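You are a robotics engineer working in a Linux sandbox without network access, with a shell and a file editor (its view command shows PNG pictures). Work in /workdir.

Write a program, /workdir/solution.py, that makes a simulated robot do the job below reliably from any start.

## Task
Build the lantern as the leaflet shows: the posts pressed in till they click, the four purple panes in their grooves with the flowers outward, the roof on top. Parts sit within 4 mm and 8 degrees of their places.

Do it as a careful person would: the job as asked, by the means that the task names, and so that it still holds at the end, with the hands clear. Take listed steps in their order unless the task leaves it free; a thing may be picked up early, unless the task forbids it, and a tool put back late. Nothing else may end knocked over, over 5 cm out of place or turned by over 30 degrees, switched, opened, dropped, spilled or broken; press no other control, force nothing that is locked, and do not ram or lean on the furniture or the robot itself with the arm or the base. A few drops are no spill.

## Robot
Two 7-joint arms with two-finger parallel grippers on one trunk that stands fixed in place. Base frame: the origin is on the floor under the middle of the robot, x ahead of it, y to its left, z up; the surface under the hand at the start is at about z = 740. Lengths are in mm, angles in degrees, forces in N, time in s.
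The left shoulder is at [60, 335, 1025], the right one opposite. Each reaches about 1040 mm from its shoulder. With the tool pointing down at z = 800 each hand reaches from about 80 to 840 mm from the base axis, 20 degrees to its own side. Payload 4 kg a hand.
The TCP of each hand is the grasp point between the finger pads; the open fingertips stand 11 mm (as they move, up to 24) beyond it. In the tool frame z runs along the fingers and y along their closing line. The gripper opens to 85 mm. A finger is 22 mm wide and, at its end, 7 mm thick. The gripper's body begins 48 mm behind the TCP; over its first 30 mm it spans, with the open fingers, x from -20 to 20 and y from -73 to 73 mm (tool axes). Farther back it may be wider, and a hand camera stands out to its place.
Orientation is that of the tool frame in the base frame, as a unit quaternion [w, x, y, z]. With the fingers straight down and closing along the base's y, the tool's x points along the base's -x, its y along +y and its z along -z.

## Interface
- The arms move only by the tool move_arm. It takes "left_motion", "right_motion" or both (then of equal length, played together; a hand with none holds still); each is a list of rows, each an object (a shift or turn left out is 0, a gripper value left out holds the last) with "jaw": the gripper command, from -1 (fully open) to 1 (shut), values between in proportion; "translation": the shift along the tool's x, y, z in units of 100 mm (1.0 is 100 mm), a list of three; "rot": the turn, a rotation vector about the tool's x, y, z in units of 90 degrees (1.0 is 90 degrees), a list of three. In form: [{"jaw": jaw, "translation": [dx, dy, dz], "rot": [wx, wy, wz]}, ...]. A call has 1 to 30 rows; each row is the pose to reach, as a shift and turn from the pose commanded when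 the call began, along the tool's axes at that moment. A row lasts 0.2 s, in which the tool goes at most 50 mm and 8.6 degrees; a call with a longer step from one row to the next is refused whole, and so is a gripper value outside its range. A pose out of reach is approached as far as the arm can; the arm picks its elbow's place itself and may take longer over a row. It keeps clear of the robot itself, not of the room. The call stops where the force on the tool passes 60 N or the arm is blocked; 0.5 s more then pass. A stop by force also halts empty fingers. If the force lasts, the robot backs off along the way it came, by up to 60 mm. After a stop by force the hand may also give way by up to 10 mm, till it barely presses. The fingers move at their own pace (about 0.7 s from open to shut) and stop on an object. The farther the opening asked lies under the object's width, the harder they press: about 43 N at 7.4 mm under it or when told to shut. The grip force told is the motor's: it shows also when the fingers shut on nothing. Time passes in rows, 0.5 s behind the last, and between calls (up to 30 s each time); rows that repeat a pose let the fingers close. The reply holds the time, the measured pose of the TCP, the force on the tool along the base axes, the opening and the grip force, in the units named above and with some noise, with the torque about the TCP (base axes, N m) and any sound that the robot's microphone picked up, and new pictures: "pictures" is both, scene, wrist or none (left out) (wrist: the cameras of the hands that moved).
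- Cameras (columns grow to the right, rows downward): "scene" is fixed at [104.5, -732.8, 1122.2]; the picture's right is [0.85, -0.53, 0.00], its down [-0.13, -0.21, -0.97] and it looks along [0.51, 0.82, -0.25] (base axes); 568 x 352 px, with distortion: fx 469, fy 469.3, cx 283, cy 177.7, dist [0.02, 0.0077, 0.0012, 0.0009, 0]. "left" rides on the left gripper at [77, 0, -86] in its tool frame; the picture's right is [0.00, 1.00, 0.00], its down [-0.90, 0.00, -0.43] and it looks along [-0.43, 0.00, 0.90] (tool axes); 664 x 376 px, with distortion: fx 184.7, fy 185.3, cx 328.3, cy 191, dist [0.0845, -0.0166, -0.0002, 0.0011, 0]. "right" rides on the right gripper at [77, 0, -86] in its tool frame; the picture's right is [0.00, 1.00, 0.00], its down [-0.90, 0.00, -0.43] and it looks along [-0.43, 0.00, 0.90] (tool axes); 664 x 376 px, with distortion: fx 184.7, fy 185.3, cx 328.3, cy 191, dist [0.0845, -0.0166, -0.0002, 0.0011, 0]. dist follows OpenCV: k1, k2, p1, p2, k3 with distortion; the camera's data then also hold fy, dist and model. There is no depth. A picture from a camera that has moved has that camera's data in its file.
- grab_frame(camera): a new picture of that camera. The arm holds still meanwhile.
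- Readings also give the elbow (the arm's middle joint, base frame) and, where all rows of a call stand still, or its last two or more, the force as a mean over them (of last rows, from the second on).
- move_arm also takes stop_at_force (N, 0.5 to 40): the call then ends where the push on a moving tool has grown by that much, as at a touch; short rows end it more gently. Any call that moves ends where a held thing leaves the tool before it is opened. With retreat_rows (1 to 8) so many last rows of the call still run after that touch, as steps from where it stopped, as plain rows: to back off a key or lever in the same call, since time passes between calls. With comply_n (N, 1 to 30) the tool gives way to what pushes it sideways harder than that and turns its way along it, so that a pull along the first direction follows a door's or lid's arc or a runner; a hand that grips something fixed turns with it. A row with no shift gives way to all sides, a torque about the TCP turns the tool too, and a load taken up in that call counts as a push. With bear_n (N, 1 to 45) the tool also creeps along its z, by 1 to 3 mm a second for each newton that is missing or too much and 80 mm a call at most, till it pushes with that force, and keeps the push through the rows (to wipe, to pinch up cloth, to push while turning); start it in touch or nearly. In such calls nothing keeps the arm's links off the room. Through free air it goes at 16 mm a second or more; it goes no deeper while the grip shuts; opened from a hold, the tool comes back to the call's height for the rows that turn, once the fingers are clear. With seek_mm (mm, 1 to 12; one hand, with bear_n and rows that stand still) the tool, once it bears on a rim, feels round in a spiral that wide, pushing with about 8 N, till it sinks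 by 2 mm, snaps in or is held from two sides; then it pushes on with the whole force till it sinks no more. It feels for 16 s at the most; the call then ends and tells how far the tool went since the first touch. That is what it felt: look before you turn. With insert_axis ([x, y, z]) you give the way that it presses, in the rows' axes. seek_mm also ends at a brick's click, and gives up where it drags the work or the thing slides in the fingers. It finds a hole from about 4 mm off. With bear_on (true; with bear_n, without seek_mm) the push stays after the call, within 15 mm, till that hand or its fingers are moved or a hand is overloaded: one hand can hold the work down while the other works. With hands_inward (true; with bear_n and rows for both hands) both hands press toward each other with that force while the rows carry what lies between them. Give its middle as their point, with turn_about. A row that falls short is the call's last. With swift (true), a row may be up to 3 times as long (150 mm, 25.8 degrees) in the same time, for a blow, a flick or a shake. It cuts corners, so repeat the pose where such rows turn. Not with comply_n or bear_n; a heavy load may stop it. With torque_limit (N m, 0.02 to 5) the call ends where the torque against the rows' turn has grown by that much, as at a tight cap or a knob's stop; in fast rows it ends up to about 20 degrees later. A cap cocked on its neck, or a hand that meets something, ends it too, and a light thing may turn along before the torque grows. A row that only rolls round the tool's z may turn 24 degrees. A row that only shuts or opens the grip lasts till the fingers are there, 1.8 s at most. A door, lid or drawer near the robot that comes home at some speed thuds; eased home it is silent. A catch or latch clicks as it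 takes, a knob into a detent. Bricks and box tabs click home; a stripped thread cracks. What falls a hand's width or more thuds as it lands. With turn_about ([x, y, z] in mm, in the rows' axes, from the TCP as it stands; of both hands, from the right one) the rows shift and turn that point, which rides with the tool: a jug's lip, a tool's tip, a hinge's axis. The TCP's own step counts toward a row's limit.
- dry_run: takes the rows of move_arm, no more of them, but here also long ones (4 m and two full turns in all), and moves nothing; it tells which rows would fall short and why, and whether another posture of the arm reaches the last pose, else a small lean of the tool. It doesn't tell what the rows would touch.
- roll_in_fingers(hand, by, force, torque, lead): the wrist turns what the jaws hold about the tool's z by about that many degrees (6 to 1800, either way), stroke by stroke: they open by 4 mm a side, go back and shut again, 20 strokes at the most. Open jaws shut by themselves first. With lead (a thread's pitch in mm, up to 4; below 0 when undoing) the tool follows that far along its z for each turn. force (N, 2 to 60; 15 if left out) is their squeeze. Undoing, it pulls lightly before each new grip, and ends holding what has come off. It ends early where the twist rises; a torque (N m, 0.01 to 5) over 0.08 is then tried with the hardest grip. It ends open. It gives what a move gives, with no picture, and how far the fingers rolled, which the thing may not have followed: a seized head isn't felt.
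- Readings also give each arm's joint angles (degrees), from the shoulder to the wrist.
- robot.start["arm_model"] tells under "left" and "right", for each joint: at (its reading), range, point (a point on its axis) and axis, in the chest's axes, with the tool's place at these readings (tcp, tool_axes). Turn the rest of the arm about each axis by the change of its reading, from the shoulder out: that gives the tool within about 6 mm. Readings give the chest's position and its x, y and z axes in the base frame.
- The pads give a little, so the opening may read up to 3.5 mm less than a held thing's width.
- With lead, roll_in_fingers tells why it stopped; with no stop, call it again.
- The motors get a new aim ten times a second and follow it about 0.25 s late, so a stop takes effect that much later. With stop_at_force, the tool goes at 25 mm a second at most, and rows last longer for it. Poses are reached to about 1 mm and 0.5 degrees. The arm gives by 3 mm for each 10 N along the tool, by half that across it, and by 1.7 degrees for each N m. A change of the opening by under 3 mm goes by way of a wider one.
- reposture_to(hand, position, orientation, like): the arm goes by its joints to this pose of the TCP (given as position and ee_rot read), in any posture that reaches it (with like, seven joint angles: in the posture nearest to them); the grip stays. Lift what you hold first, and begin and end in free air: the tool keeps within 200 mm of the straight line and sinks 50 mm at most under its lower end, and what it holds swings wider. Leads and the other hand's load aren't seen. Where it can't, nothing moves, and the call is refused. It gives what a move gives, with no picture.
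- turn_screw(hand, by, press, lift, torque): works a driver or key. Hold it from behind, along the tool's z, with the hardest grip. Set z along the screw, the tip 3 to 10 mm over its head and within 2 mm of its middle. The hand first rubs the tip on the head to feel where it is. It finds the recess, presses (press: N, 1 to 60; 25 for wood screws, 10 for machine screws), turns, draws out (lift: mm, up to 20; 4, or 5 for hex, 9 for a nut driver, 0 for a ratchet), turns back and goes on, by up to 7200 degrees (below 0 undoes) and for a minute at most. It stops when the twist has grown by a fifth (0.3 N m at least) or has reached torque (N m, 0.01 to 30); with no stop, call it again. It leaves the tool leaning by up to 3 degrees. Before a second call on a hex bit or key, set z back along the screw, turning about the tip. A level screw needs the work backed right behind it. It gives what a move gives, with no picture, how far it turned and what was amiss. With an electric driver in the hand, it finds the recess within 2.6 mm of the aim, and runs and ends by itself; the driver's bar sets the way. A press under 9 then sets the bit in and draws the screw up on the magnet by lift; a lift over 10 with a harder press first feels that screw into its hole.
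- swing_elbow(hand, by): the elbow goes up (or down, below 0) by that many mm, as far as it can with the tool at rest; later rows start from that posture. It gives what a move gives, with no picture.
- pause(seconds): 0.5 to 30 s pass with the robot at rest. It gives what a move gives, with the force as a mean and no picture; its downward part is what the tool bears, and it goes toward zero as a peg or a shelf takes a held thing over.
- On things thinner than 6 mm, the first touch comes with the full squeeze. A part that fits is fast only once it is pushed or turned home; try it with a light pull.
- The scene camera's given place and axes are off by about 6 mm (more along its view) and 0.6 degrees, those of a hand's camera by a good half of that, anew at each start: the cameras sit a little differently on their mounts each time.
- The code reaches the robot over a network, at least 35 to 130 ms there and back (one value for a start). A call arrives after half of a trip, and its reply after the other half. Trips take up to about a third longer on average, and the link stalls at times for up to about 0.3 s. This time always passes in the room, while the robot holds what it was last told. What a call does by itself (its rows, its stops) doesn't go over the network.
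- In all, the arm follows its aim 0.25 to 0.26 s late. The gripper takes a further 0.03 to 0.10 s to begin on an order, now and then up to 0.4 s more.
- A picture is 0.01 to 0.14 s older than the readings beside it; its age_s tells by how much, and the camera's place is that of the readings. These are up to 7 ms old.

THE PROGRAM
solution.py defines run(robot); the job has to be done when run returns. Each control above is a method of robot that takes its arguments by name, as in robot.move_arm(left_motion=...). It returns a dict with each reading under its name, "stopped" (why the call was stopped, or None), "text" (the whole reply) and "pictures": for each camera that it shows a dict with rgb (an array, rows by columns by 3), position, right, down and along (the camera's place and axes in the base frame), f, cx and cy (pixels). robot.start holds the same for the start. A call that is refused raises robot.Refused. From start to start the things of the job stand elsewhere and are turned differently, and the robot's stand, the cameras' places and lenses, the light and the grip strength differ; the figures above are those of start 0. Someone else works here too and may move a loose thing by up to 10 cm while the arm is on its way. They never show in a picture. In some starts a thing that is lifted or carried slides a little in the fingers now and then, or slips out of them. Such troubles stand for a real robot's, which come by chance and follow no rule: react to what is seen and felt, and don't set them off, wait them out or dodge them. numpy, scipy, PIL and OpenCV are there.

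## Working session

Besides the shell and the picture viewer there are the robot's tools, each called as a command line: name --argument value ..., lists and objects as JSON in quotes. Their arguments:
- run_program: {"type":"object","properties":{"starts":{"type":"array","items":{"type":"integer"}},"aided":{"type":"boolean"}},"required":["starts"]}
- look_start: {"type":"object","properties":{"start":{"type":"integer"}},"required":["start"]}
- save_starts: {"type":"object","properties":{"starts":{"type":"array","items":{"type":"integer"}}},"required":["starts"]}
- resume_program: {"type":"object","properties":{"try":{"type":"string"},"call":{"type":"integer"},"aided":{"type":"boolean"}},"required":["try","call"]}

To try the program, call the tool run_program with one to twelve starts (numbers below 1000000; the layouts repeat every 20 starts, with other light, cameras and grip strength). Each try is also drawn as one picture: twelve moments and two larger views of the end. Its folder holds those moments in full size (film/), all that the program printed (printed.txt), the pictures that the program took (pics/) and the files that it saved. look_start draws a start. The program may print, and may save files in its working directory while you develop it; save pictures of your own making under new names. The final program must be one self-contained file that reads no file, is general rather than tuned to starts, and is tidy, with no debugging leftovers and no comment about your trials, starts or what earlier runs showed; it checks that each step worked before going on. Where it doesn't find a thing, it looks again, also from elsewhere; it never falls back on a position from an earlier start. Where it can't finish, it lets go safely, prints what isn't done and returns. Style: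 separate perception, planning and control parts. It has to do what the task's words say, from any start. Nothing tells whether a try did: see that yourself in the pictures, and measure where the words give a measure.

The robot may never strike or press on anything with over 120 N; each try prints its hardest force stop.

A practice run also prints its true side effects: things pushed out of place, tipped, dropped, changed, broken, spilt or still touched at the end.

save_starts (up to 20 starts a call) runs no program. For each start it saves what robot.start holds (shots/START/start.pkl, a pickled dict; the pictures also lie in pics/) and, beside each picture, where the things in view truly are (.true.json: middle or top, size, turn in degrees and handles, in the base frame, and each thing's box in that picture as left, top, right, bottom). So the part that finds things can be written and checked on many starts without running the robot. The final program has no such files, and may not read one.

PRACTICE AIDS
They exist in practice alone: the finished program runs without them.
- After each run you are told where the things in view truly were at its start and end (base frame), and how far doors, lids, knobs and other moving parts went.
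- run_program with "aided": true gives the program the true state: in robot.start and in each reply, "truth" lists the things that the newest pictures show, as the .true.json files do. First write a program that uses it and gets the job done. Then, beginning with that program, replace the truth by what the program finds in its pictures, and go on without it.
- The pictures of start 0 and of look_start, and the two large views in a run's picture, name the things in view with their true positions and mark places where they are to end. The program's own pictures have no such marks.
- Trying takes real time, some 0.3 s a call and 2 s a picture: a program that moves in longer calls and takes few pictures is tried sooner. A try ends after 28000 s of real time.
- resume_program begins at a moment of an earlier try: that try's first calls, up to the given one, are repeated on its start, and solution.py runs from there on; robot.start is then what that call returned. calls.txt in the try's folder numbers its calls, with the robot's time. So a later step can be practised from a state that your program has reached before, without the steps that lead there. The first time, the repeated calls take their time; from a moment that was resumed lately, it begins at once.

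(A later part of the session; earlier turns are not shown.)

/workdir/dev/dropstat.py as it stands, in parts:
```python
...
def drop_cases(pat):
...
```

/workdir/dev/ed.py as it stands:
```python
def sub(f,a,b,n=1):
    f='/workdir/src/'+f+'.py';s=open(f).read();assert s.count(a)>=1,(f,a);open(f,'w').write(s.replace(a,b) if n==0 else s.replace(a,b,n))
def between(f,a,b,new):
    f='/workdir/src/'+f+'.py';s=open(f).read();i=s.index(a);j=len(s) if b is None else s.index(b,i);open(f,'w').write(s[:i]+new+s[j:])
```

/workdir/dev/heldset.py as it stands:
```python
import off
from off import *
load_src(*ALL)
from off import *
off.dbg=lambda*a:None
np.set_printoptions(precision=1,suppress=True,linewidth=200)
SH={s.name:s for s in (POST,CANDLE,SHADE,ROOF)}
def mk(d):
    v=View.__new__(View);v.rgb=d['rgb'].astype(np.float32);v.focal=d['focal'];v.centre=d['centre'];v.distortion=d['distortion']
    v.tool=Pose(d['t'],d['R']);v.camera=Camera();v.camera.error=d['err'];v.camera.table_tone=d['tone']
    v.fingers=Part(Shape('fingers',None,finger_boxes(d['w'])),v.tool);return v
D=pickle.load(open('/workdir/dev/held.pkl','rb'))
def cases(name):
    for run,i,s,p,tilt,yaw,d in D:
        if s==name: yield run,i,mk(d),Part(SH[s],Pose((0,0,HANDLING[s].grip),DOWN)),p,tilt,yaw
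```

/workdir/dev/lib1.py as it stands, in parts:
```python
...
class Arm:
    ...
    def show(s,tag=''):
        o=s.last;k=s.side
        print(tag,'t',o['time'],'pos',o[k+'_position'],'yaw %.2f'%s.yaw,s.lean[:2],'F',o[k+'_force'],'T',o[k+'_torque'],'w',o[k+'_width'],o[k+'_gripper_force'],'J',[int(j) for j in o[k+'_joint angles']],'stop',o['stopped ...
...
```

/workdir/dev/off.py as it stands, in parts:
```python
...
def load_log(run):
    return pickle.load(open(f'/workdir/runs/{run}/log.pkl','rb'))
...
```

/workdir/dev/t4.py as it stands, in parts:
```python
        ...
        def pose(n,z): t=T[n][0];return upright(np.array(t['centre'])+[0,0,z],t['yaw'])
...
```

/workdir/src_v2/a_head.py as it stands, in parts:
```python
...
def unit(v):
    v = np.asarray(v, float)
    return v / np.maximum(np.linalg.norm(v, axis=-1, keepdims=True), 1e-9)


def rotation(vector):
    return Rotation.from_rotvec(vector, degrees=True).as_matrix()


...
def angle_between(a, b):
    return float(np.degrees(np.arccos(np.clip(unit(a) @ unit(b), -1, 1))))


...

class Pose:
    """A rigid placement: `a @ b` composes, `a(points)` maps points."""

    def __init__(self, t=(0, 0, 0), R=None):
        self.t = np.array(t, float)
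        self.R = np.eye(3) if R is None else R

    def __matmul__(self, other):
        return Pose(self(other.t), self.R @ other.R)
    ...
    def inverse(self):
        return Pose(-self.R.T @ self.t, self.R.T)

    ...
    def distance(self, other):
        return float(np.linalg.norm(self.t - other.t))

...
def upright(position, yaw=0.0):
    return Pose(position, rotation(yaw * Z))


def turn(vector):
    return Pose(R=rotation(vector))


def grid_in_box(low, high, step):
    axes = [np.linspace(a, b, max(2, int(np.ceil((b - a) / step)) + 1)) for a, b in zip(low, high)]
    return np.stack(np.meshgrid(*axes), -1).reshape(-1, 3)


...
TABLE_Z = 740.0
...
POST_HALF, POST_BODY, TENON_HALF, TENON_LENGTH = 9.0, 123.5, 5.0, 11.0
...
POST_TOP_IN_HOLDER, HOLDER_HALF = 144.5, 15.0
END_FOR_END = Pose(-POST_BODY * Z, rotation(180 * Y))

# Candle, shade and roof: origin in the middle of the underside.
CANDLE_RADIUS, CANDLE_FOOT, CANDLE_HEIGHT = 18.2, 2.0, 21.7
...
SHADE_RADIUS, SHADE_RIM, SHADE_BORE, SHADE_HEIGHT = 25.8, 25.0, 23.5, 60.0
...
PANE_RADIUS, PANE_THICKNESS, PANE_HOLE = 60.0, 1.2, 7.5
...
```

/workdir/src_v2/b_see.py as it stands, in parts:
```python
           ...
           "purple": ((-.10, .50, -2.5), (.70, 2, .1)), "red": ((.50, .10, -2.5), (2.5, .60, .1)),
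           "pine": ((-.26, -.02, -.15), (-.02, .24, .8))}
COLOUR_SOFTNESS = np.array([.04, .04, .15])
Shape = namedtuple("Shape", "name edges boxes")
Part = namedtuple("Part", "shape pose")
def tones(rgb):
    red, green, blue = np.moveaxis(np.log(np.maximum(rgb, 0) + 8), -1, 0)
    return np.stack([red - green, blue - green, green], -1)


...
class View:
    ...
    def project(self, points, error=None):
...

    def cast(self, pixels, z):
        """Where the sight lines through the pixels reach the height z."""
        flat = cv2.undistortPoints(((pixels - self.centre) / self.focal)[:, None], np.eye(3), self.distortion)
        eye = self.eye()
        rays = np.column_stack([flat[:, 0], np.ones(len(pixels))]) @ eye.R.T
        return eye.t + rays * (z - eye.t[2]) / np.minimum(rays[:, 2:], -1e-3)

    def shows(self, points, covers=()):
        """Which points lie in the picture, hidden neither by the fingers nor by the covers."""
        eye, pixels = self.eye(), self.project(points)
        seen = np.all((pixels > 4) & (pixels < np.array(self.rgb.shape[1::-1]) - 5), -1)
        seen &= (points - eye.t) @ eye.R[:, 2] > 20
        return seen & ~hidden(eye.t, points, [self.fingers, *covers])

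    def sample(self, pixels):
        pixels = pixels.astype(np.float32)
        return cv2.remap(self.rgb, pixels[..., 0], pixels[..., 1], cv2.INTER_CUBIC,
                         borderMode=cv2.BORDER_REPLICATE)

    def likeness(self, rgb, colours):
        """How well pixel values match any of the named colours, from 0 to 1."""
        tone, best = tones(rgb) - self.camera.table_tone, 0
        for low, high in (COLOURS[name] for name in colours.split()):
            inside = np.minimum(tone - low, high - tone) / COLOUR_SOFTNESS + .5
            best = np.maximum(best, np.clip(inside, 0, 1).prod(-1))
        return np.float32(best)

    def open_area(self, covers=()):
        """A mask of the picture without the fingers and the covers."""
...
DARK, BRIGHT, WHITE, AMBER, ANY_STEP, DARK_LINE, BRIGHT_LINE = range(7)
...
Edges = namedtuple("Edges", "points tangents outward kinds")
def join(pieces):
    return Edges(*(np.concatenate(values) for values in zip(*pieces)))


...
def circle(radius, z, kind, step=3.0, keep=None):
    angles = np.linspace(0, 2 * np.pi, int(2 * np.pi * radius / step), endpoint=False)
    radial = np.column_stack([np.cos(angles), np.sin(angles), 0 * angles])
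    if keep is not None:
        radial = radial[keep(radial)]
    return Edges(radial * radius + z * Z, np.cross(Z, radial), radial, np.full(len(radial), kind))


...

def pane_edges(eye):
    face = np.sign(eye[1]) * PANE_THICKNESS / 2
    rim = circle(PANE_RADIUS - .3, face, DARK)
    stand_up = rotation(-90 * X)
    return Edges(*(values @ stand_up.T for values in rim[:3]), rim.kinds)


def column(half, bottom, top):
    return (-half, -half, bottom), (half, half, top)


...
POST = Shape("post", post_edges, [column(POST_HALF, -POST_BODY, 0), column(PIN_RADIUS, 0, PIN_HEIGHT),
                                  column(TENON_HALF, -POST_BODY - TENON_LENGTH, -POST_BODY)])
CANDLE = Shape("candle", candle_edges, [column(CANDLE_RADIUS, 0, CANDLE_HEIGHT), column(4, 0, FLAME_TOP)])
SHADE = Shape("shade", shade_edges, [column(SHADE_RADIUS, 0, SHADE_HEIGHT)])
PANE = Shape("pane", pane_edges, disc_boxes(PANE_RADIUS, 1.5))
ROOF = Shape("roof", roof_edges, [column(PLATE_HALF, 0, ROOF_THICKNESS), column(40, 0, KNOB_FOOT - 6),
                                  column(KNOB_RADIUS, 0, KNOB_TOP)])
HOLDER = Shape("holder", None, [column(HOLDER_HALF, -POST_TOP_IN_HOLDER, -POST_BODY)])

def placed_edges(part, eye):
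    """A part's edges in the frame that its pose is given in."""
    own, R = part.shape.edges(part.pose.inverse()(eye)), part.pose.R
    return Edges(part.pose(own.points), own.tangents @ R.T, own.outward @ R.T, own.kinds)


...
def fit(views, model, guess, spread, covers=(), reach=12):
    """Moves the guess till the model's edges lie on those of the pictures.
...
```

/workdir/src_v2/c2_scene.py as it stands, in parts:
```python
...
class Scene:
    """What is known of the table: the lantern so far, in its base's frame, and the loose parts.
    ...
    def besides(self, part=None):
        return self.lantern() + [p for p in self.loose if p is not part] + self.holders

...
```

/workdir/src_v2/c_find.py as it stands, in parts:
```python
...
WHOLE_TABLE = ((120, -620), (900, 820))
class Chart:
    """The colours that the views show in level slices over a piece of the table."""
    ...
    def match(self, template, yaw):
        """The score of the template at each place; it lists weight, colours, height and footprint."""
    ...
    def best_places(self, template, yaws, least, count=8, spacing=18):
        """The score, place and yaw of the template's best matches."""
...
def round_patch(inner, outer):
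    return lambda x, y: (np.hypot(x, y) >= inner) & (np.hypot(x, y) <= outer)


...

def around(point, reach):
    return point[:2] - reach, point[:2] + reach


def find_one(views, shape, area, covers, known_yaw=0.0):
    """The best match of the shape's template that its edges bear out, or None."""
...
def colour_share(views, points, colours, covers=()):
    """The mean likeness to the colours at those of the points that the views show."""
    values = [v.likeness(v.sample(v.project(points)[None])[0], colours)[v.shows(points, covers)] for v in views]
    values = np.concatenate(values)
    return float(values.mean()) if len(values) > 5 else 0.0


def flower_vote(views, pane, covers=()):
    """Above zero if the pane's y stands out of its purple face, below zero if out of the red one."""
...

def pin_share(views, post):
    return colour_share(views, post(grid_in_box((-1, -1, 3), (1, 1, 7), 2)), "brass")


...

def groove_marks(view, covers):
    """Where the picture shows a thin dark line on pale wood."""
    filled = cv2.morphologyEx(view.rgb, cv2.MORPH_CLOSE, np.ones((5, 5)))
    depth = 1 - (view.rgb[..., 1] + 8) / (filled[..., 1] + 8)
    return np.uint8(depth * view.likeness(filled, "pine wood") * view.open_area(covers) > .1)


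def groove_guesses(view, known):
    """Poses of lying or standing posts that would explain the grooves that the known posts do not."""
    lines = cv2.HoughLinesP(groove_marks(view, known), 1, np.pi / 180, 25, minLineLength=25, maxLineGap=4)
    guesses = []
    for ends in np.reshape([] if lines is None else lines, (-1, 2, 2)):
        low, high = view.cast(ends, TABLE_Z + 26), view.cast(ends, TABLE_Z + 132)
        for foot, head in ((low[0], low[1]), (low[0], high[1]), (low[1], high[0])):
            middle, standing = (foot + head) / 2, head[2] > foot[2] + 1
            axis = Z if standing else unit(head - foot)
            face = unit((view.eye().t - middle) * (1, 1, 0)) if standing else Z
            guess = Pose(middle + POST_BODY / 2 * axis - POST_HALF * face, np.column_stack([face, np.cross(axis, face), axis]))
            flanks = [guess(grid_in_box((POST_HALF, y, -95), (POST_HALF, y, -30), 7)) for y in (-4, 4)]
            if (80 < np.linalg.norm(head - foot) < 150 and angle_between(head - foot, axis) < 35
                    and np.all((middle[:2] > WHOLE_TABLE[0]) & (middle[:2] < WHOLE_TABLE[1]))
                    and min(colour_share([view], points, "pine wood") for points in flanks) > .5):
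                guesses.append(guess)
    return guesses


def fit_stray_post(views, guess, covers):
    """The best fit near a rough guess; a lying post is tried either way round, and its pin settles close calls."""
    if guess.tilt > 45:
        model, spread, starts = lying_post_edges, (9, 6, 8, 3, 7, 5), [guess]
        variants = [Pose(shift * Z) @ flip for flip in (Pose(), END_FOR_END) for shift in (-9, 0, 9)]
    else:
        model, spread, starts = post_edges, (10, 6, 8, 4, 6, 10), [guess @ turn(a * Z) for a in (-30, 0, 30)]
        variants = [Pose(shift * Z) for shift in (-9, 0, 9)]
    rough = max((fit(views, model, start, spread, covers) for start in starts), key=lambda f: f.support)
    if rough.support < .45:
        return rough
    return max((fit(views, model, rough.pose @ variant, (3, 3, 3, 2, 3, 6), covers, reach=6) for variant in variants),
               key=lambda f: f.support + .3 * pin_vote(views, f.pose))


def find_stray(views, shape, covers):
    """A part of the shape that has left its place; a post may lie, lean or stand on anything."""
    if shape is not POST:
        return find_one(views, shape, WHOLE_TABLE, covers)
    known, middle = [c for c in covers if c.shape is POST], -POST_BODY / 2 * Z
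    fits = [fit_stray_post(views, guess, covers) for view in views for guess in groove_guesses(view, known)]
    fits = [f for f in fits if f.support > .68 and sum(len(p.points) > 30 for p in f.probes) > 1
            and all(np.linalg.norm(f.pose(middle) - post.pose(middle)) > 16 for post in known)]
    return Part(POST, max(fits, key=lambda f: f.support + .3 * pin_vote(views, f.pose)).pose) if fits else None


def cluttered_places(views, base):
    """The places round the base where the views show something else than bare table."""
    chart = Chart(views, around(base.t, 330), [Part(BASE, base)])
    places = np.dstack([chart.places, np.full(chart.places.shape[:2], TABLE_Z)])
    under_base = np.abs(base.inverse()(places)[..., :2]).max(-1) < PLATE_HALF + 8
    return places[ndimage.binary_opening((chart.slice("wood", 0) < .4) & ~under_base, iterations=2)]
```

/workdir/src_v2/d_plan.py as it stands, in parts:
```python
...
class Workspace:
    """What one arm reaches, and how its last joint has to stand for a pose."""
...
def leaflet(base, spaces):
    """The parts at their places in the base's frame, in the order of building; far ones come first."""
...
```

```bash
cd /workdir/dev; cat > e3.py <<'EOF'
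from ed import *
between('b_see','''    def cast(self, pixels, z):''','''    def shows(self''','''    def rays(self, pixels):
        """The directions of the sight lines through the pixels."""
        flat = cv2.undistortPoints(((pixels - self.centre) / self.focal)[:, None], np.eye(3), self.distortion)
        return unit(np.column_stack([flat[:, 0], np.ones(len(pixels))])) @ self.eye().R.T

    def cast(self, pixels, z):
        """Where the sight lines through the pixels reach the height z."""
        eye, rays = self.eye().t, self.rays(pixels)
        return eye + rays * (z - eye[2]) / np.minimum(rays[:, 2:], -1e-3)

''')
between('b_see','def pane_edges(eye):','def column(','''def pane_circles(eye, radii, kind):
    circles = join([circle(radius, np.sign(eye[1]) * PANE_THICKNESS / 2, kind, min(3, radius / 4)) for radius in radii])
    return Edges(*(values @ rotation(-90 * X).T for values in circles[:3]), circles.kinds)


def pane_edges(eye):
    return pane_circles(eye, [PANE_RADIUS - .3], DARK)


def fallen_pane_edges(eye):
    """A fallen pane may lie on something dark, and it shows its hole."""
    return pane_circles(eye, [PANE_RADIUS - .3, PANE_HOLE], ANY_STEP)


''')
sub('c_find','''def find_stray(views''','''def discs_behind(eye, rays):
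    """The two poses of a pane whose rim lies on the cone that fits the sight lines best."""
    x, y, z = rays.T
    a, b, c, d, e, f = np.linalg.svd(np.column_stack([x * x, y * y, z * z, 2 * x * y, 2 * x * z, 2 * y * z]))[2][-1]
    cone = np.array([[a, d, e], [d, b, f], [e, f, c]])
    (low, middle, high), axes = np.linalg.eigh(-cone * np.sign(np.linalg.det(cone)))
    if not low < 0 < middle:
        return []
    ahead = axes[:, 0] * np.sign(axes[:, 0] @ rays[0]) * np.sqrt((middle - low) / (high - low))
    aside = axes[:, 2] * np.sqrt((high - middle) / (high - low))
    return [Pose(eye + PANE_RADIUS * (high * ahead + low * way) / np.sqrt(-low * high), facing(ahead + way))
            for way in (aside, -aside)]


def disc_guesses(view, known):
    """Poses of panes that would explain the purple and red patches that the known panes do not."""
    mask = np.uint8(view.likeness(view.rgb, "purple red") * view.open_area(known) > .5)
    mask = cv2.morphologyEx(cv2.morphologyEx(mask, cv2.MORPH_OPEN, np.ones((2, 2))), cv2.MORPH_CLOSE, np.ones((11, 11)))
    guesses = []
    for outline in cv2.findContours(mask, cv2.RETR_EXTERNAL, cv2.CHAIN_APPROX_NONE)[0]:
        if cv2.contourArea(outline) > 200:
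            guesses += discs_behind(view.eye().t, view.rays(cv2.convexHull(outline)[:, 0]))
    return [guess for guess in guesses if on_table(guess.t)]


def fit_fallen_pane(views, guess, covers):
    rough = fit(views, fallen_pane_edges, guess, (7, 10, 7, 8, .01, 8), covers)
    return fit(views, fallen_pane_edges, rough.pose, (3, 4, 3, 4, .01, 4), covers, reach=6)


def find_stray(views''')
sub('c_find','''                    and np.all((middle[:2] > WHOLE_TABLE[0]) & (middle[:2] < WHOLE_TABLE[1]))
''','''                    and on_table(middle)
''')
sub('c_find','''def around(point, reach):''','''def on_table(point):
    return np.all((point > (*WHOLE_TABLE[0], TABLE_Z - 40)) & (point < (*WHOLE_TABLE[1], TABLE_Z + 200)))


def around(point, reach):''')
sub('a_head','''class Pose:''','''def facing(normal):
    """Axes with y along the normal and z as far up as may be."""
    level = unit(np.cross(normal, Z + .001 * X))
    return np.column_stack([level, unit(normal), np.cross(level, unit(normal))])


class Pose:''')
EOF
python3 e3.py; cat > dset.py <<'EOF'
from dropstat import *
def pp(s):
    m=re.match(r'\(\[(.*?)\] y(.*?) t',s);v=[*map(float,m.group(1).split())];return upright(v,float(m.group(2)))
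def scene_at(name,m,txt,log):
    lines=[l for l in txt.splitlines() if l.startswith('[') and int(l[1:].split()[0])<=m]
    sc=Scene();sc.base=pp([l for l in lines if ' track ' in l][-1].split('track ')[1])
    stock={l.split()[3]:[pp(x) for x in re.findall(r'\(\[.*?\) ?',l)] for l in lines if '] stock' in l}
    drops=[l.split()[3] for l in lines if 'DROP' in l]
    spaces={s:Workspace(log[0][2],s) for s in ('left','right')};steps=leaflet(sc.base,spaces)
    n=6 if drops[0]=='pane' else 4
    sc.built=steps[:n]
    for shape in (POST,CANDLE,SHADE,PANE,ROOF):
        if shape is POST: sc.holders=[Part(HOLDER,p) for p in stock['post']]
        elif any(s.shape is shape for s in steps[n:]): sc.loose+=[Part(shape,p) for p in stock[shape.name][drops.count(shape.name):]]
    return sc,spaces,steps[n+len(drops)-1]
def cases(pat):
    for name,m,shape,pos,k,tot,vs,T,new,txt in drop_cases(pat):
        sc,spaces,step=scene_at(name,m,txt,load_log(name))
        yield name,m,step,vs,[t for t in T if shape in t['name'] and 'board' not in t['name'] and t['centre'][2]>700 and not (t['centre'][2]==812 and abs(t['tilt']-90)<4)],sc,spaces
EOF
cat > t30.py <<'EOF'
from dset import *
for name,m,step,vs,T,sc,spaces in cases('018_*'):
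    t0=time.time();cov=sc.besides();known=[c for c in cov if c.shape is PANE]
    G=[g for v in vs for g in disc_guesses(v,known)]
    F=sorted((fit_fallen_pane(vs,g,cov) for g in G),key=lambda f:-f.support)
    out=[]
    for f in F:
        if any(f.pose.distance(o)<2 for o in [q[0] for q in out]): continue
        t=min(T,key=lambda t:np.linalg.norm(t['centre']-f.pose.t)) if T else dict(centre=np.zeros(3),tilt=0)
        p=f.pose if flower_vote(vs,f.pose,cov)>0 else f.pose@turn(180*Z)
        out.append((f.pose,f"{f.support:.2f} n{sum(len(p.points) for p in f.probes)} d{np.linalg.norm(t['centre']-f.pose.t):.1f} a{angle_between(p.R[:,1],Z)-t['tilt']:.0f}"))
    print(name[9:],m,len(T),len(G),' | '.join(o[1] for o in out[:4]),f'{time.time()-t0:.1f}s')
EOF
python3 t30.py
```

```text
0 135 1 6 0.97 n440 d0.8 a1 | 0.58 n440 d5.9 a32 1.1s
0 145 2 6 0.43 n258 d151.2 a53 | 0.37 n363 d157.8 a-30 | 0.37 n264 d149.7 a27 | 0.37 n333 d131.2 a-16 0.9s
0 155 2 6 0.41 n318 d108.5 a45 | 0.40 n379 d168.8 a79 | 0.39 n405 d17.6 a34 | 0.39 n383 d15.2 a27 0.9s
0 165 3 10 0.96 n343 d1.1 a0 | 0.50 n355 d11.0 a57 | 0.46 n237 d166.3 a52 | 0.44 n352 d17.6 a51 1.4s
1 133 1 6 0.98 n435 d0.4 a-1 | 0.41 n432 d10.0 a-62 | 0.36 n437 d11.3 a-78 1.0s
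1 146 1 6 0.99 n437 d0.8 a0 | 0.37 n438 d11.4 a-70 1.0s
1 158 2 8 0.97 n143 d0.6 a-1 | 0.85 n406 d0.9 a1 | 0.69 n112 d28.6 a-58 | 0.55 n296 d18.7 a49 1.1s
1 168 2 12 0.98 n230 d0.2 a-0 | 0.95 n394 d1.1 a1 | 0.63 n238 d7.8 a-59 | 0.51 n227 d24.3 a70 1.5s
3 141 1 6 0.99 n413 d1.1 a0 | 0.59 n336 d3.4 a42 | 0.51 n380 d3.6 a36 1.0s
3 151 2 12 0.99 n402 d0.9 a-0 | 0.98 n413 d1.2 a-1 | 0.57 n320 d29.5 a54 | 0.57 n298 d26.0 a3 1.8s
3 161 3 10 0.95 n364 d1.6 a-2 | 0.56 n425 d83.3 a62 | 0.56 n250 d26.5 a42 | 0.51 n413 d81.1 a50 1.6s
3 172 4 12 0.96 n271 d1.4 a-2 | 0.88 n328 d3.1 a-0 | 0.62 n377 d21.7 a8 | 0.54 n159 d22.8 a46 1.7s
4 140 1 4 0.92 n447 d1.8 a0 | 0.36 n407 d11.2 a61 | 0.34 n333 d17.1 a9 0.7s
4 150 2 8 0.97 n437 d1.0 a1 | 0.50 n396 d9.1 a26 | 0.42 n431 d1.7 a-2 | 0.36 n450 d11.3 a-28 1.2s
4 160 3 12 0.96 n437 d1.2 a1 | 0.95 n341 d1.1 a-1 | 0.39 n380 d5.7 a-67 | 0.36 n414 d24.8 a10 1.7s
4 171 4 14 0.99 n386 d0.6 a0 | 0.97 n187 d1.1 a-1 | 0.96 n432 d0.5 a-0 | 0.66 n201 d9.7 a-73 1.8s
5 116 1 6 0.94 n411 d0.9 a-1 | 0.51 n371 d15.8 a56 | 0.50 n410 d13.4 a73 1.0s
5 126 2 6 0.48 n363 d80.7 a82 | 0.46 n380 d82.0 a58 | 0.40 n414 d54.0 a38 | 0.40 n371 d67.0 a18 1.0s
5 136 3 4 0.45 n361 d20.7 a-10 | 0.37 n373 d35.5 a-24 | 0.34 n360 d65.0 a115 | 0.32 n282 d84.9 a144 0.6s
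5 146 4 6 0.38 n365 d122.9 a-80 | 0.36 n395 d99.7 a-52 | 0.34 n417 d113.5 a-36 | 0.33 n393 d123.5 a-17 1.0s
6 132 1 6 0.98 n393 d1.2 a-1 | 0.53 n396 d15.8 a66 | 0.49 n373 d26.4 a34 | 0.49 n357 d34.1 a44 1.0s
6 143 2 6 0.52 n424 d63.2 a64 | 0.49 n409 d75.3 a72 | 0.47 n428 d72.7 a35 | 0.46 n440 d79.1 a44 1.1s
6 155 3 12 1.00 n419 d1.8 a0 | 0.60 n200 d98.8 a64 | 0.58 n409 d9.6 a56 | 0.58 n184 d93.7 a41 1.7s
6 170 4 10 1.00 n237 d1.5 a0 | 0.59 n259 d8.7 a67 | 0.51 n329 d82.5 a-77 | 0.49 n227 d34.6 a8 1.4s
7 123 1 6 0.95 n430 d0.6 a0 | 0.63 n433 d5.5 a22 | 0.58 n424 d4.5 a45 | 0.52 n437 d24.6 a40 1.1s
7 133 2 4 0.98 n326 d0.7 a-1 | 0.42 n324 d12.5 a52 0.7s
7 143 3 10 0.99 n270 d0.8 a1 | 0.96 n434 d0.7 a0 | 0.54 n435 d4.8 a32 | 0.52 n282 d9.3 a-47 1.6s
7 153 4 14 0.99 n402 d0.5 a1 | 0.93 n383 d0.8 a-1 | 0.71 n380 d3.9 a-2 | 0.48 n231 d92.9 a-26 2.6s
8 175 1 6 0.97 n366 d1.5 a1 | 0.49 n343 d7.4 a24 | 0.41 n333 d24.2 a22 | 0.38 n417 d12.6 a-25 1.0s
8 186 2 6 0.97 n438 d1.2 a-0 | 0.58 n450 d31.1 a53 | 0.46 n412 d14.8 a-127 | 0.46 n410 d33.8 a-120 1.1s
8 197 3 10 0.97 n361 d1.3 a-2 | 0.95 n286 d0.9 a0 | 0.47 n386 d10.8 a-56 | 0.46 n298 d11.2 a-71 1.6s
8 211 4 8 0.97 n325 d1.1 a0 | 0.57 n324 d32.3 a13 | 0.54 n334 d29.5 a73 | 0.54 n336 d36.3 a-12 1.2s
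9 122 1 8 0.91 n364 d1.0 a-1 | 0.81 n366 d194.7 a75 | 0.60 n386 d198.4 a97 | 0.53 n378 d9.4 a19 1.3s
9 132 1 6 0.92 n354 d1.5 a-1 | 0.59 n379 d206.0 a76 | 0.51 n371 d9.8 a37 | 0.48 n351 d9.6 a30 0.9s
9 143 2 10 0.95 n377 d1.8 a1 | 0.89 n287 d0.8 a-1 | 0.51 n305 d9.4 a54 | 0.45 n298 d9.2 a54 1.3s
9 160 3 12 0.95 n413 d1.6 a-2 | 0.95 n329 d1.8 a1 | 0.91 n343 d0.6 a-0 | 0.50 n339 d9.2 a45 1.6s
10 132 1 4 0.99 n438 d1.0 a-1 0.7s
10 142 2 8 0.98 n450 d1.2 a-1 | 0.77 n423 d1.0 a-1 | 0.35 n299 d122.4 a-50 | 0.35 n274 d123.0 a-45 1.3s
10 152 3 3 0.99 n215 d1.0 a-1 | 0.30 n253 d113.8 a-73 | 0.29 n269 d119.4 a-26 0.4s
10 163 4 8 0.72 n439 d0.9 a-0 | 0.37 n301 d131.6 a-42 | 0.31 n420 d16.6 a-54 | 0.30 n352 d130.8 a-55 1.2s
11 134 1 6 0.90 n413 d1.9 a-1 | 0.49 n402 d20.5 a57 | 0.48 n359 d24.2 a6 | 0.47 n412 d21.5 a69 1.0s
11 144 2 6 0.58 n415 d25.8 a37 | 0.56 n419 d3.9 a7 | 0.52 n361 d20.4 a13 | 0.50 n417 d12.2 a9 1.0s
11 154 3 4 0.67 n230 d3.8 a-6 | 0.54 n202 d4.1 a5 | 0.50 n204 d21.1 a58 | 0.42 n191 d19.5 a50 0.5s
11 165 4 6 0.65 n291 d2.0 a5 | 0.41 n248 d62.3 a95 | 0.35 n318 d59.7 a3 | 0.33 n257 d67.7 a76 0.9s
```

```bash
cd /workdir/dev; python3 dropstat.py '026_*'
```

```text
026_start2 130 candle [557.1  -7.4] 10 11 [([532.0, 58.0, 772.0], 133)]
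026_start2 140 shade [554.   -4.4] 11 11 [([537.0, -46.0, 791.0], 6)]
026_start8 101 candle [529.6  19.9] 7 11 [([459.0, 81.0, 760.0], 0)]
026_start8 114 shade [558.2   0.6] 12 12 [([560.0, -134.0, 778.0], 180)]
026_start9 93 candle [414.7 162.2] 13 18 [([386.0, 175.0, 758.0], 90)]
026_start9 103 shade [430.8  86.5] 14 17 [([409.0, 84.0, 791.0], 8)]
026_start11 98 candle [541.1 271.3] 8 17 [([472.0, 353.0, 768.0], 0)]
026_start11 110 shade [527.8  42.7] 10 10 [([701.0, -115.0, 766.0], 90)]
026_start12 92 candle [418.3  22.5] 16 20 [([402.0, 100.0, 760.0], 0)]
026_start12 102 shade [427.5 -14.8] 10 10 [([454.0, -28.0, 791.0], 7)]
026_start13 93 candle [447.9  45.5] 14 14 [([385.0, 9.0, 778.0], 0)]
026_start13 103 shade [449.7  49.3] 13 13 [([501.0, -112.0, 770.0], 180)]
026_start14 90 candle [359.  -72.2] 18 20 [([505.0, -5.0, 758.0], 90)]
026_start14 100 shade [359.8 -72.4] 10 11 [([347.0, -45.0, 791.0], 7)]
026_start16 87 candle [491.3  64. ] 14 14 [([486.0, 51.0, 783.0], 0)]
026_start16 97 shade [478.4 142. ] 11 16 [([492.0, 162.0, 777.0], 62)]
026_start17 98 candle [567.8  -8.2] 9 9 [([632.0, -9.0, 776.0], 90)]
026_start17 108 shade [557.6  70.9] 9 14 [([544.0, 155.0, 778.0], 0)]
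026_start18 95 candle [538.7  12.6] 10 10 [([597.0, 13.0, 776.0], 90)]
026_start18 108 shade [542.9 156.3] 7 14 [([577.0, 284.0, 775.0], 90)]
026_start19 93 candle [495.4  30.6] 14 14 [([538.0, -72.0, 760.0], 0)]
026_start19 103 shade [485.3 262. ] 7 16 [([511.0, 369.0, 781.0], 83)]
```

View /workdir/v/a.png

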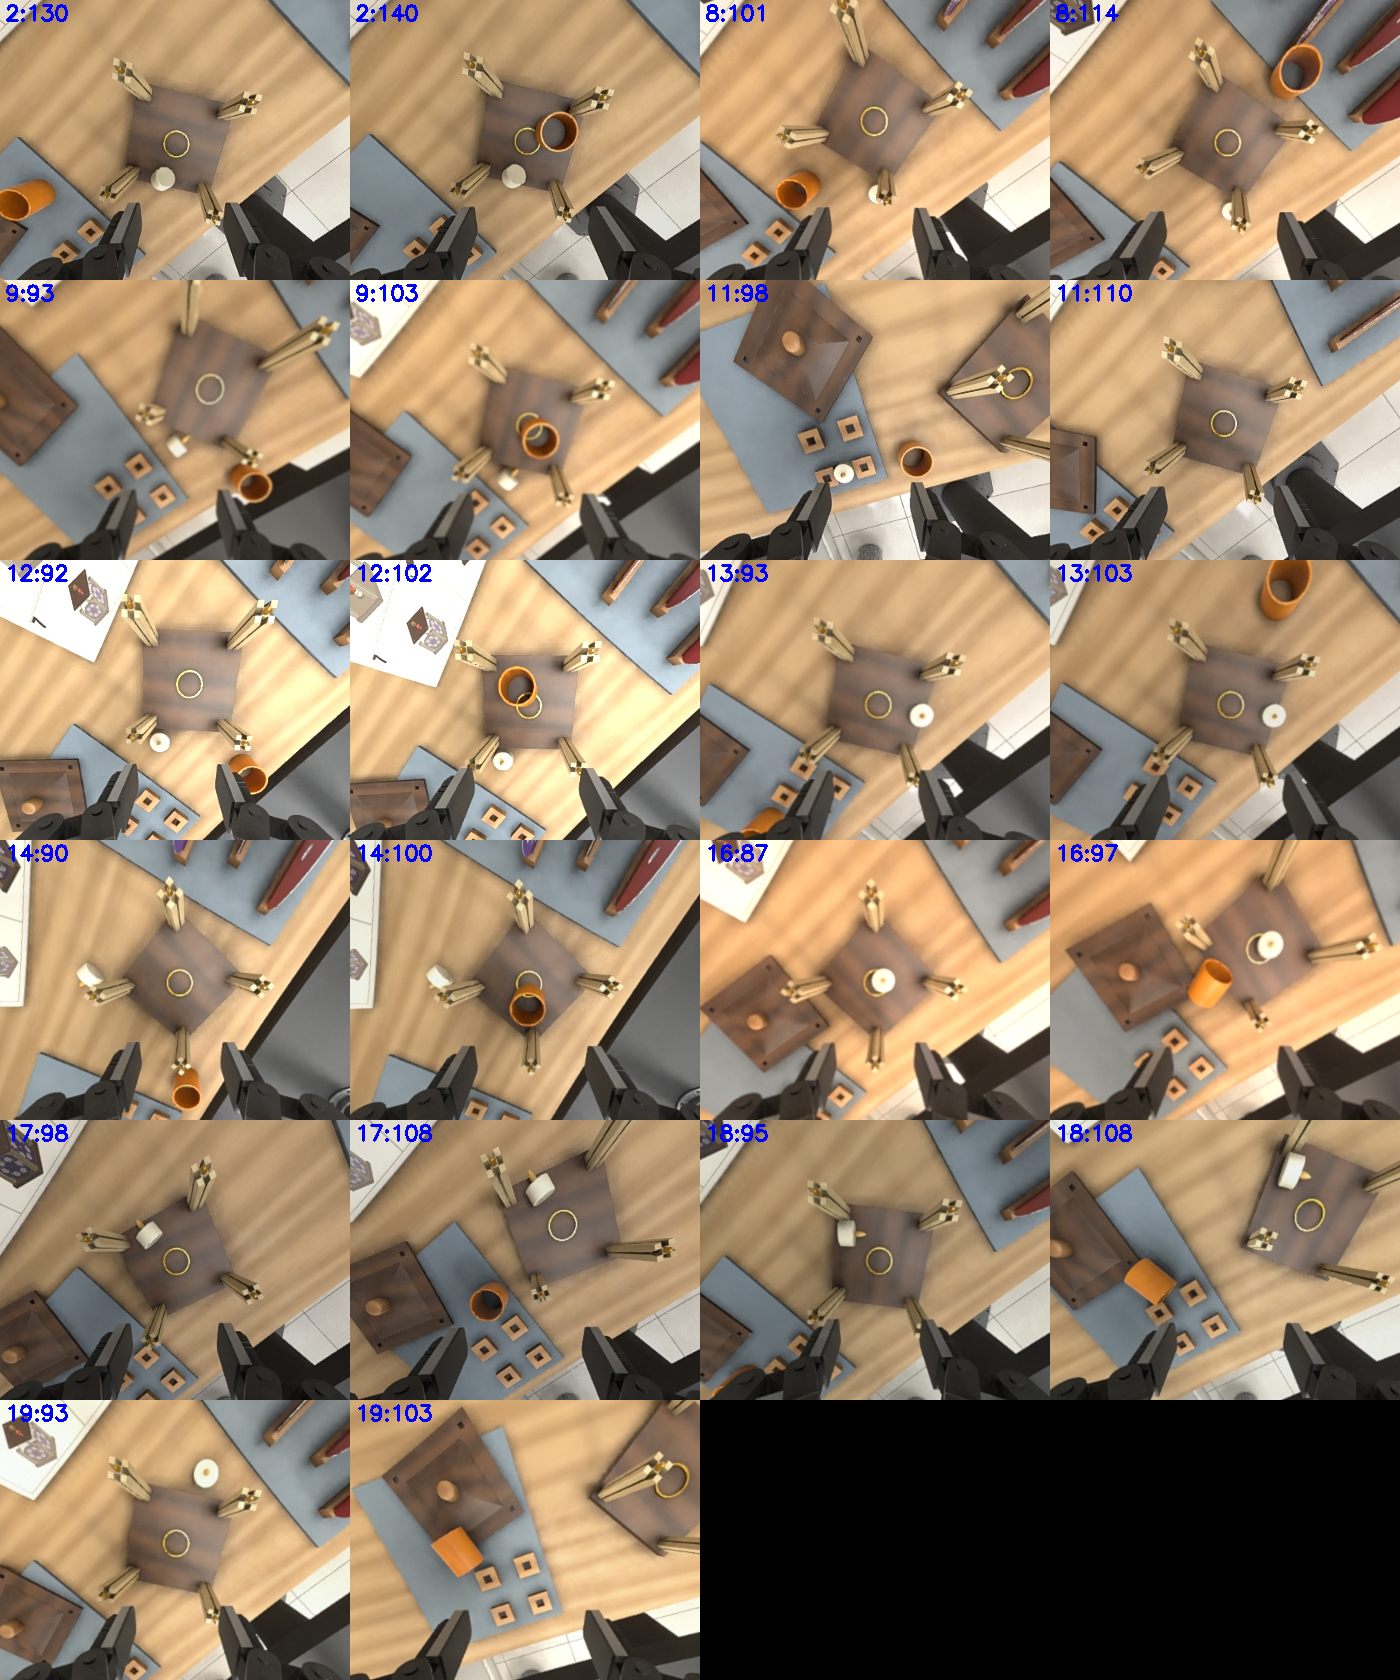

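```bash
cd /workdir/dev; cat > t31.py <<'EOF'
from dset import *
TUMBLED={CANDLE.name:("white",CANDLE_HEIGHT/2,13,32),SHADE.name:("amber",SHADE_HEIGHT/2,22,48)}
def tumbled(views,shape,covers):
    colours,middle,inner,outer=TUMBLED[shape.name]
    chart=Chart(views,WHOLE_TABLE,[c for c in covers if c.shape is POST])
    places=[(score,np.r_[place,TABLE_Z+h]) for h in middle+np.array([4,14,24]) for score,place,_ in chart.best_places([(1,colours,h,round_patch(0,inner)),(-1,colours,h,round_patch(outer,outer+14))],[0],.2,3,40)]
    places.sort(key=lambda p:-p[0]);P=[]
    for s,p in places:
        if all(np.linalg.norm((p-q)[:2])>30 for _,q in P): P.append((s,p))
    centred=Part(shape,Pose(-middle*Z));model=lambda eye:placed_edges(centred,eye)
    out=[]
    for s,p in P[:3]:
        F=[fit(views,model,Pose(p,facing(a)@rotation(-90*X)),(5,5,5,14,14,.01),covers) for a in grid_in_box(-np.ones(3),np.ones(3),1) if a.any()]
        F=[fit(views,model,f.pose,(3,3,3,7,7,.01),covers,reach=6) for f in sorted(F,key=lambda f:-f.support)[:4]]
        out+=[(s,f) for f in F]
    return sorted(out,key=lambda f:-f[1].support),middle
for name,m,step,vs,T,sc,spaces in cases('026_*'):
    t0=time.time();cov=sc.besides();shape=step.shape
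    old=find_one(vs,shape,WHOLE_TABLE,cov)
    F,mid=tumbled(vs,shape,cov);t=T[0];c=20 if shape is CANDLE else 30
    d=lambda pose,off:np.linalg.norm(t['centre']-pose(off*Z))
    print(name[9:],m,shape.name,t['tilt'],'old',old and f'd{d(old.pose,c):.1f} t{old.pose.tilt:.0f}','||',' | '.join(f"{s:.2f} {f.support:.2f} n{sum(len(p.points) for p in f.probes)} d{d(f.pose,c-mid):.1f} t{f.pose.tilt:.0f}" for s,f in F[:3]),f'{time.time()-t0:.1f}s')
EOF
python3 t31.py
```

```text
2 130 candle 133 old None || 0.92 0.81 n373 d1.8 t135 | 0.92 0.81 n373 d1.8 t135 | 0.92 0.77 n352 d9.1 t157 9.3s
2 140 shade 6 old None || 0.32 0.83 n529 d1.2 t7 | 0.69 0.83 n528 d1.1 t7 | 0.69 0.82 n529 d1.0 t7 11.8s
8 101 candle 0 old d0.9 t0 || 0.84 0.86 n291 d0.9 t0 | 0.84 0.86 n291 d1.0 t1 | 0.84 0.86 n291 d0.9 t1 6.3s
8 114 shade 180 old d0.6 t0 || 0.49 0.91 n436 d0.6 t0 | 0.49 0.91 n436 d0.6 t0 | 0.71 0.59 n365 d15.8 t26 6.5s
9 93 candle 90 old None || 0.92 0.75 n381 d2.6 t103 | 0.92 0.74 n380 d2.6 t103 | 0.92 0.74 n379 d17.9 t91 7.8s
9 103 shade 8 old None || 0.64 0.81 n504 d1.2 t8 | 0.64 0.80 n505 d1.3 t8 | 0.23 0.74 n499 d1.3 t9 8.7s
11 98 candle 0 old d0.7 t1 || 0.74 0.63 n186 d497.3 t145 | 0.74 0.57 n219 d507.9 t114 | 0.74 0.56 n219 d508.8 t113 8.0s
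11 110 shade 90 old None || 0.21 0.56 n309 d1.1 t88 | 0.67 0.54 n309 d2.0 t88 | 0.21 0.54 n309 d1.2 t88 7.5s
12 92 candle 0 old d1.2 t1 || 0.79 0.90 n372 d1.2 t1 | 0.79 0.90 n372 d1.2 t1 | 0.79 0.69 n378 d12.7 t125 6.6s
12 102 shade 7 old None || 0.31 0.82 n527 d1.3 t8 | 0.73 0.81 n526 d1.4 t6 | 0.73 0.81 n526 d1.6 t6 6.9s
13 93 candle 0 old None || 0.89 0.92 n372 d1.1 t2 | 0.89 0.92 n373 d1.1 t2 | 0.89 0.91 n373 d1.1 t2 7.0s
13 103 shade 180 old d0.5 t0 || 0.51 0.93 n454 d0.5 t0 | 0.81 0.93 n452 d0.4 t0 | 0.25 0.75 n32 d403.2 t143 6.6s
14 90 candle 90 old None || 0.93 0.81 n295 d17.2 t93 | 0.93 0.75 n322 d2.7 t88 | 0.93 0.72 n322 d2.4 t97 6.8s
14 100 shade 7 old None || 0.60 0.83 n527 d0.7 t7 | 0.60 0.83 n527 d0.7 t7 | 0.60 0.81 n510 d1.1 t9 6.5s
16 87 candle 0 old None || 0.87 0.97 n346 d0.9 t2 | 0.87 0.97 n348 d0.8 t2 | 0.87 0.97 n347 d0.9 t2 6.1s
16 97 shade 62 old None || 0.73 0.72 n496 d2.7 t61 | 0.73 0.70 n494 d2.8 t61 | 0.73 0.70 n495 d2.8 t61 8.4s
17 98 candle 90 old None || 0.86 0.84 n380 d1.3 t93 | 0.86 0.84 n380 d1.3 t93 | 0.86 0.84 n379 d1.4 t93 6.7s
17 108 shade 0 old d0.3 t0 || 0.59 0.89 n525 d0.4 t0 | 0.59 0.89 n525 d0.3 t0 | 0.59 0.88 n526 d0.5 t1 5.6s
18 95 candle 90 old None || 0.81 0.79 n379 d16.6 t94 | 0.81 0.79 n379 d16.6 t94 | 0.81 0.78 n379 d16.7 t94 6.4s
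18 108 shade 90 old None || 0.94 0.75 n539 d1.7 t91 | 0.94 0.74 n539 d1.8 t91 | 0.32 0.51 n538 d59.2 t89 10.0s
19 93 candle 0 old d1.0 t5 || 0.83 0.86 n324 d1.1 t5 | 0.83 0.85 n325 d1.1 t5 | 0.83 0.85 n325 d1.1 t5 6.2s
19 103 shade 83 old None || 0.96 0.70 n539 d1.5 t97 | 0.96 0.51 n541 d2.4 t79 | 0.96 0.50 n539 d2.6 t79 10.8s
```

```bash
cd /workdir/dev; cat > e4.py <<'EOF'
from ed import *
# ---------- perception
between('c_find','def pin_share(views, post):','def groove_marks','''def mark_share(views, part):
    """How much of what marks a part's top, a post's brass pin or the candle's flame, the views show."""
    if part.shape is POST:
        return colour_share(views, part.pose(grid_in_box((-1, -1, 3), (1, 1, 7), 2)), "brass")
    if part.shape is CANDLE:
        return colour_share(views, part.pose(grid_in_box((-1, -1, 28), (1, 1, 34), 2)), "flame")
    return 0.0


def end_for_end(part):
    """The part with its body in the same place and its top at the other end."""
    return Part(part.shape, part.pose @ Pose(2 * MIDDLES[part.shape.name] * Z, rotation(180 * Y)))


def top_vote(views, part):
    """Above zero if the part's top is where its pose has it, below zero if it is at the other end."""
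    return mark_share(views, part) - mark_share(views, end_for_end(part))


# =============================================================================
# Perception: finding a part that has fallen, and may lie, lean or stand on anything
# =============================================================================

''')
between('c_find','def groove_guesses(view, known):','''    lines = cv2.Hough''','''def groove_guesses(view, known):
    """Poses of lying or standing posts that would explain the grooves that the known posts do not."""
''')
between('c_find','def fit_stray_post(','def discs_behind(','')
between('c_find','def fit_fallen_pane(','def cluttered_places(','''def blob_guesses(views, shape, covers):
    """Poses in all directions at the likeliest patches of the candle's or the shade's colour."""
    colours, radius = ("white", CANDLE_RADIUS) if shape is CANDLE else ("amber", SHADE_RADIUS)
    middle, chart = MIDDLES[shape.name], Chart(views, WHOLE_TABLE, [c for c in covers if c.shape is POST])
    matches, places = [], []
    for height in middle + np.array([4, 14, 24]):
        template = [(1, colours, height, round_patch(0, radius - 4)),
                    (-1, colours, height, round_patch(1.8 * radius, 1.8 * radius + 14))]
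        matches += [(score, np.r_[place, TABLE_Z + height]) for score, place, _ in chart.best_places(template, [0], .35)]
    for _, place in sorted(matches, key=lambda match: -match[0]):
        if all(np.linalg.norm(place - other) > 35 for other in places):
            places.append(place)
    axes = [axis for axis in grid_in_box((-1, -1, 0), (1, 1, 1), 1) if axis.any()]
    return [Pose(place, facing(axis) @ rotation(-90 * X)) @ Pose(-middle * Z) for place in places[:3] for axis in axes]


def fit_about_middle(views, model, part, spread, covers, reach=12):
    """A fit in which the part turns about its middle, not its origin."""
    middle = Pose(MIDDLES[part.shape.name] * Z)
    centred = Part(part.shape._replace(edges=model), middle.inverse())
    result = fit(views, lambda eye: placed_edges(centred, eye), part.pose @ middle, spread, covers, reach)
    return result._replace(pose=result.pose @ centred.pose)


def fit_fallen(views, part, covers):
    """The best fit near a rough guess, with its merit; what has a top is tried either way round."""
    shape, guess = part
    starts, shifts, ends = [guess], (0,), 1
    if shape is PANE:
        model, spread = fallen_pane_edges, (7, 10, 7, 8, .01, 8)
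    elif shape is not POST:
        model, spread, ends = shape.edges, (5, 5, 5, 14, 14, .01), 1 + (shape is CANDLE)
    elif guess.tilt > 45:
        model, spread, shifts, ends = lying_post_edges, (7, 6, 8, 4, 7, 5), (-9, 0, 9), 2
    else:
        model, spread, shifts = post_edges, (8, 6, 8, 4, 6, 10), (-9, 0, 9)
        starts = [guess @ turn(a * Z) for a in (-30, 0, 30)]
    fits = [fit_about_middle(views, model, Part(shape, start), spread, covers) for start in starts]
    rough = max(fits, key=lambda f: f.support)
    if rough.support > .45:
        variants = [Part(shape, rough.pose @ Pose(shift * Z)) for shift in shifts]
        variants += [end_for_end(variant) for variant in variants] * (ends - 1)
        fits = [fit_about_middle(views, model, variant, np.array(spread) / 2, covers, 6) for variant in variants]
    return max(((f.support + .3 * top_vote(views, Part(shape, f.pose)), f) for f in fits), key=lambda pair: pair[0])


def find_fallen(views, shape, covers):
    """The best of all guesses that two views bear out and that is none of the known parts, or None."""
    known, middle = [c for c in covers if c.shape is shape], MIDDLES[shape.name] * Z
    if shape in (POST, PANE):
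        guess_from = groove_guesses if shape is POST else disc_guesses
        guesses = [guess for view in views for guess in guess_from(view, known)]
    else:
        guesses = blob_guesses(views, shape, covers)
    fits = [(merit, f) for merit, f in (fit_fallen(views, Part(shape, guess), covers) for guess in guesses)
            if f.support > FALLEN_SUPPORT[shape.name] and sum(len(p.points) > 30 for p in f.probes) > 1
            and all(np.linalg.norm(f.pose(middle) - other.pose(middle)) > 16 for other in known)]
    return Part(shape, max(fits, key=lambda pair: pair[0])[1].pose) if fits else None


def find_stray(views, shape, covers):
    """A part of the shape that has left its place."""
    standing = find_one(views, shape, WHOLE_TABLE, covers) if shape in (CANDLE, SHADE, ROOF) else None
    return standing or (shape is not ROOF and find_fallen(views, shape, covers)) or None


''')
sub('c_find','''def groove_marks''','''FALLEN_SUPPORT = {POST.name: .68, PANE.name: .75, CANDLE.name: .68, SHADE.name: .52}


def groove_marks''')
sub('b_see','''HOLDER = Shape(''','''MIDDLES = {POST.name: -POST_BODY / 2, CANDLE.name: (CANDLE_FOOT + CANDLE_HEIGHT) / 2, SHADE.name: SHADE_HEIGHT / 2,
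           PANE.name: 0.0, ROOF.name: 0.0}
HOLDER = Shape(''')
sub('b_see','''"pine": ((''','''"flame": ((.03, -2, -.5), (.6, -.02, .6)), "pine": ((''')
sub('a_head','''END_FOR_END = Pose(-POST_BODY * Z, rotation(180 * Y))
''','')
EOF
python3 e4.py; cat > t32.py <<'EOF'
from dset import *
for pat in sys.argv[1:]:
  for name,m,step,vs,T,sc,spaces in cases(pat):
    t0=time.time();cov=sc.besides();shape=step.shape
    p=find_stray(vs,shape,cov);c={'candle':20,'shade':30,'pane':0}[shape.name]
    if p:
        t=min(T,key=lambda t:np.linalg.norm(t['centre']-p.pose(c*Z)));mer,f=fit_fallen(vs,p,cov)
        s=f"d{np.linalg.norm(t['centre']-p.pose(c*Z)):.1f} t{p.pose.tilt:.0f}/{t['tilt']} sup{f.support:.2f} vote{top_vote(vs,p):.2f}"
        if shape is CANDLE:
            for q in (p,end_for_end(p)): s+=' '+str(np.round(np.mean([tones(v.sample(v.project(q.pose([[0,0,31]]))[None])[0,0])-v.camera.table_tone for v in vs],0)*100))
    else: s='NONE'
    print(name[9:],m,shape.name,len(T),s,f'{time.time()-t0:.1f}s')
EOF
python3 t32.py '026_*'; cat t23.py t24.py | head -60
```

```text
2 130 candle 1 d1.8 t135/133 sup0.81 vote0.01 [-17.  17.  41.] [-14.  14.  23.] 6.8s
2 140 shade 1 d1.0 t7/6 sup0.81 vote0.00 3.4s
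8 101 candle 1 d0.9 t0/0 sup0.86 vote0.06 [ -1. -18. -11.] [-13.  15.  11.] 0.7s
8 114 shade 1 d0.6 t0/180 sup0.91 vote0.00 0.5s
9 93 candle 1 d1.3 t93/90 sup0.74 vote0.01 [-4. -9. 29.] [ -2.   3. -24.] 7.3s
9 103 shade 1 d1.2 t8/8 sup0.80 vote0.00 3.9s
11 98 candle 1 d0.7 t1/0 sup0.90 vote0.57 [  3. -24.  -5.] [-11.   8.  18.] 0.9s
11 110 shade 1 d5.6 t84/90 sup0.52 vote0.00 4.6s
12 92 candle 1 d1.2 t1/0 sup0.90 vote0.16 [  0. -22.   2.] [-17.  22.  25.] 0.7s
12 102 shade 1 d1.4 t6/7 sup0.80 vote0.00 2.2s
13 93 candle 1 d1.1 t2/0 sup0.92 vote0.17 [  2. -24.  12.] [-19.  24.  50.] 6.5s
13 103 shade 1 d0.5 t0/180 sup0.93 vote0.00 0.5s
14 90 candle 1 d17.2 t93/90 sup0.81 vote-0.00 [ -1.  -1. -13.] [ -1. -12.  32.] 6.6s
14 100 shade 1 d0.7 t7/7 sup0.83 vote0.00 3.3s
16 87 candle 1 d0.9 t2/0 sup0.97 vote0.12 [ -2. -18.  11.] [-16.  14.  37.] 7.1s
16 97 shade 1 d2.8 t61/62 sup0.71 vote0.00 5.8s
17 98 candle 1 d1.3 t93/90 sup0.84 vote0.24 [-6. -4.  2.] [ -7.  18. -51.] 6.5s
17 108 shade 1 d0.3 t0/0 sup0.89 vote0.00 0.5s
18 95 candle 1 d1.0 t93/90 sup0.74 vote0.18 [  1. -19.  11.] [ -2.   9. -60.] 6.1s
18 108 shade 1 d1.7 t91/90 sup0.75 vote0.00 5.1s
19 93 candle 1 d1.0 t5/0 sup0.86 vote0.27 [  3. -25.  -2.] [-14.  13. -12.] 0.6s
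19 103 shade 1 d1.5 t97/83 sup0.69 vote0.00 4.6s
from heldset import *
C=list(cases('shade'));ims=[]
for run,i,v,held,p,tilt,yaw in C[1::14]:
    pose=v.tool@Pose(p,DOWN)
    c=np.rint(v.project(pose([0,0,45])))
    im=cv2.getRectSubPix(v.rgb.astype(np.uint8),(131,141),tuple(c));im=cv2.resize(im,None,fx=4,fy=4,interpolation=cv2.INTER_CUBIC)
    for r in (23.5,25.8):
        for q in v.project(pose(circle(r,60,0,8).points)):
            q=(q-c+(65,70)+.5)*4-.5;cv2.circle(im,tuple(int(x) for x in np.rint(q*8)),8,(0,255,255),-1,cv2.LINE_AA,3)
    ims.append(im)
mont(ims,3,'/workdir/v/a.png',1)
from heldset import *
C=list(cases('shade'))
def variant(bore,rad,kind):
    def e(eye):
        pieces=cylinder_outline(eye,SHADE_RADIUS,0,SHADE_HEIGHT,AMBER,ends=(-1,))
        pieces.append(circle(rad,SHADE_HEIGHT,kind,2.0,lambda r:r@eye<0))
        pieces.append(circle(bore,SHADE_HEIGHT,DARK,2.0,lambda r:r@unit(eye*(1,1,0))>.4))
        return join(pieces)
    return e
for args in eval(sys.argv[1]):
    R=[]
    for run,i,v,held,p,tilt,yaw in C[::2]:
        held=Part(Shape('shade',variant(*args),None),held.pose)
        model=lambda eye: placed_edges(held,eye)
        fits=[fit([v],model,v.tool@Pose(s*Z),(.1,.1,5,.1,.1,.1)) for s in (0,9,18)]
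        sunk=fits[int(np.argmax([f.support-.1*(k>0) for k,f in enumerate(fits)]))]
        sk=fit([v],model,sunk.pose,(2,.2,3,.3,3,.3))
        e=[(v.tool.inverse()@f.pose@held.pose).t-p for f in (sunk,sk)]
        R.append(np.r_[e[0][[0,2]],sunk.support*10,e[1][[0,2]],sk.support*10])
    R=np.array(R);print(args,'mean',R.mean(0),'std',R.std(0),'min',R.min(0),'max',R.max(0))
```

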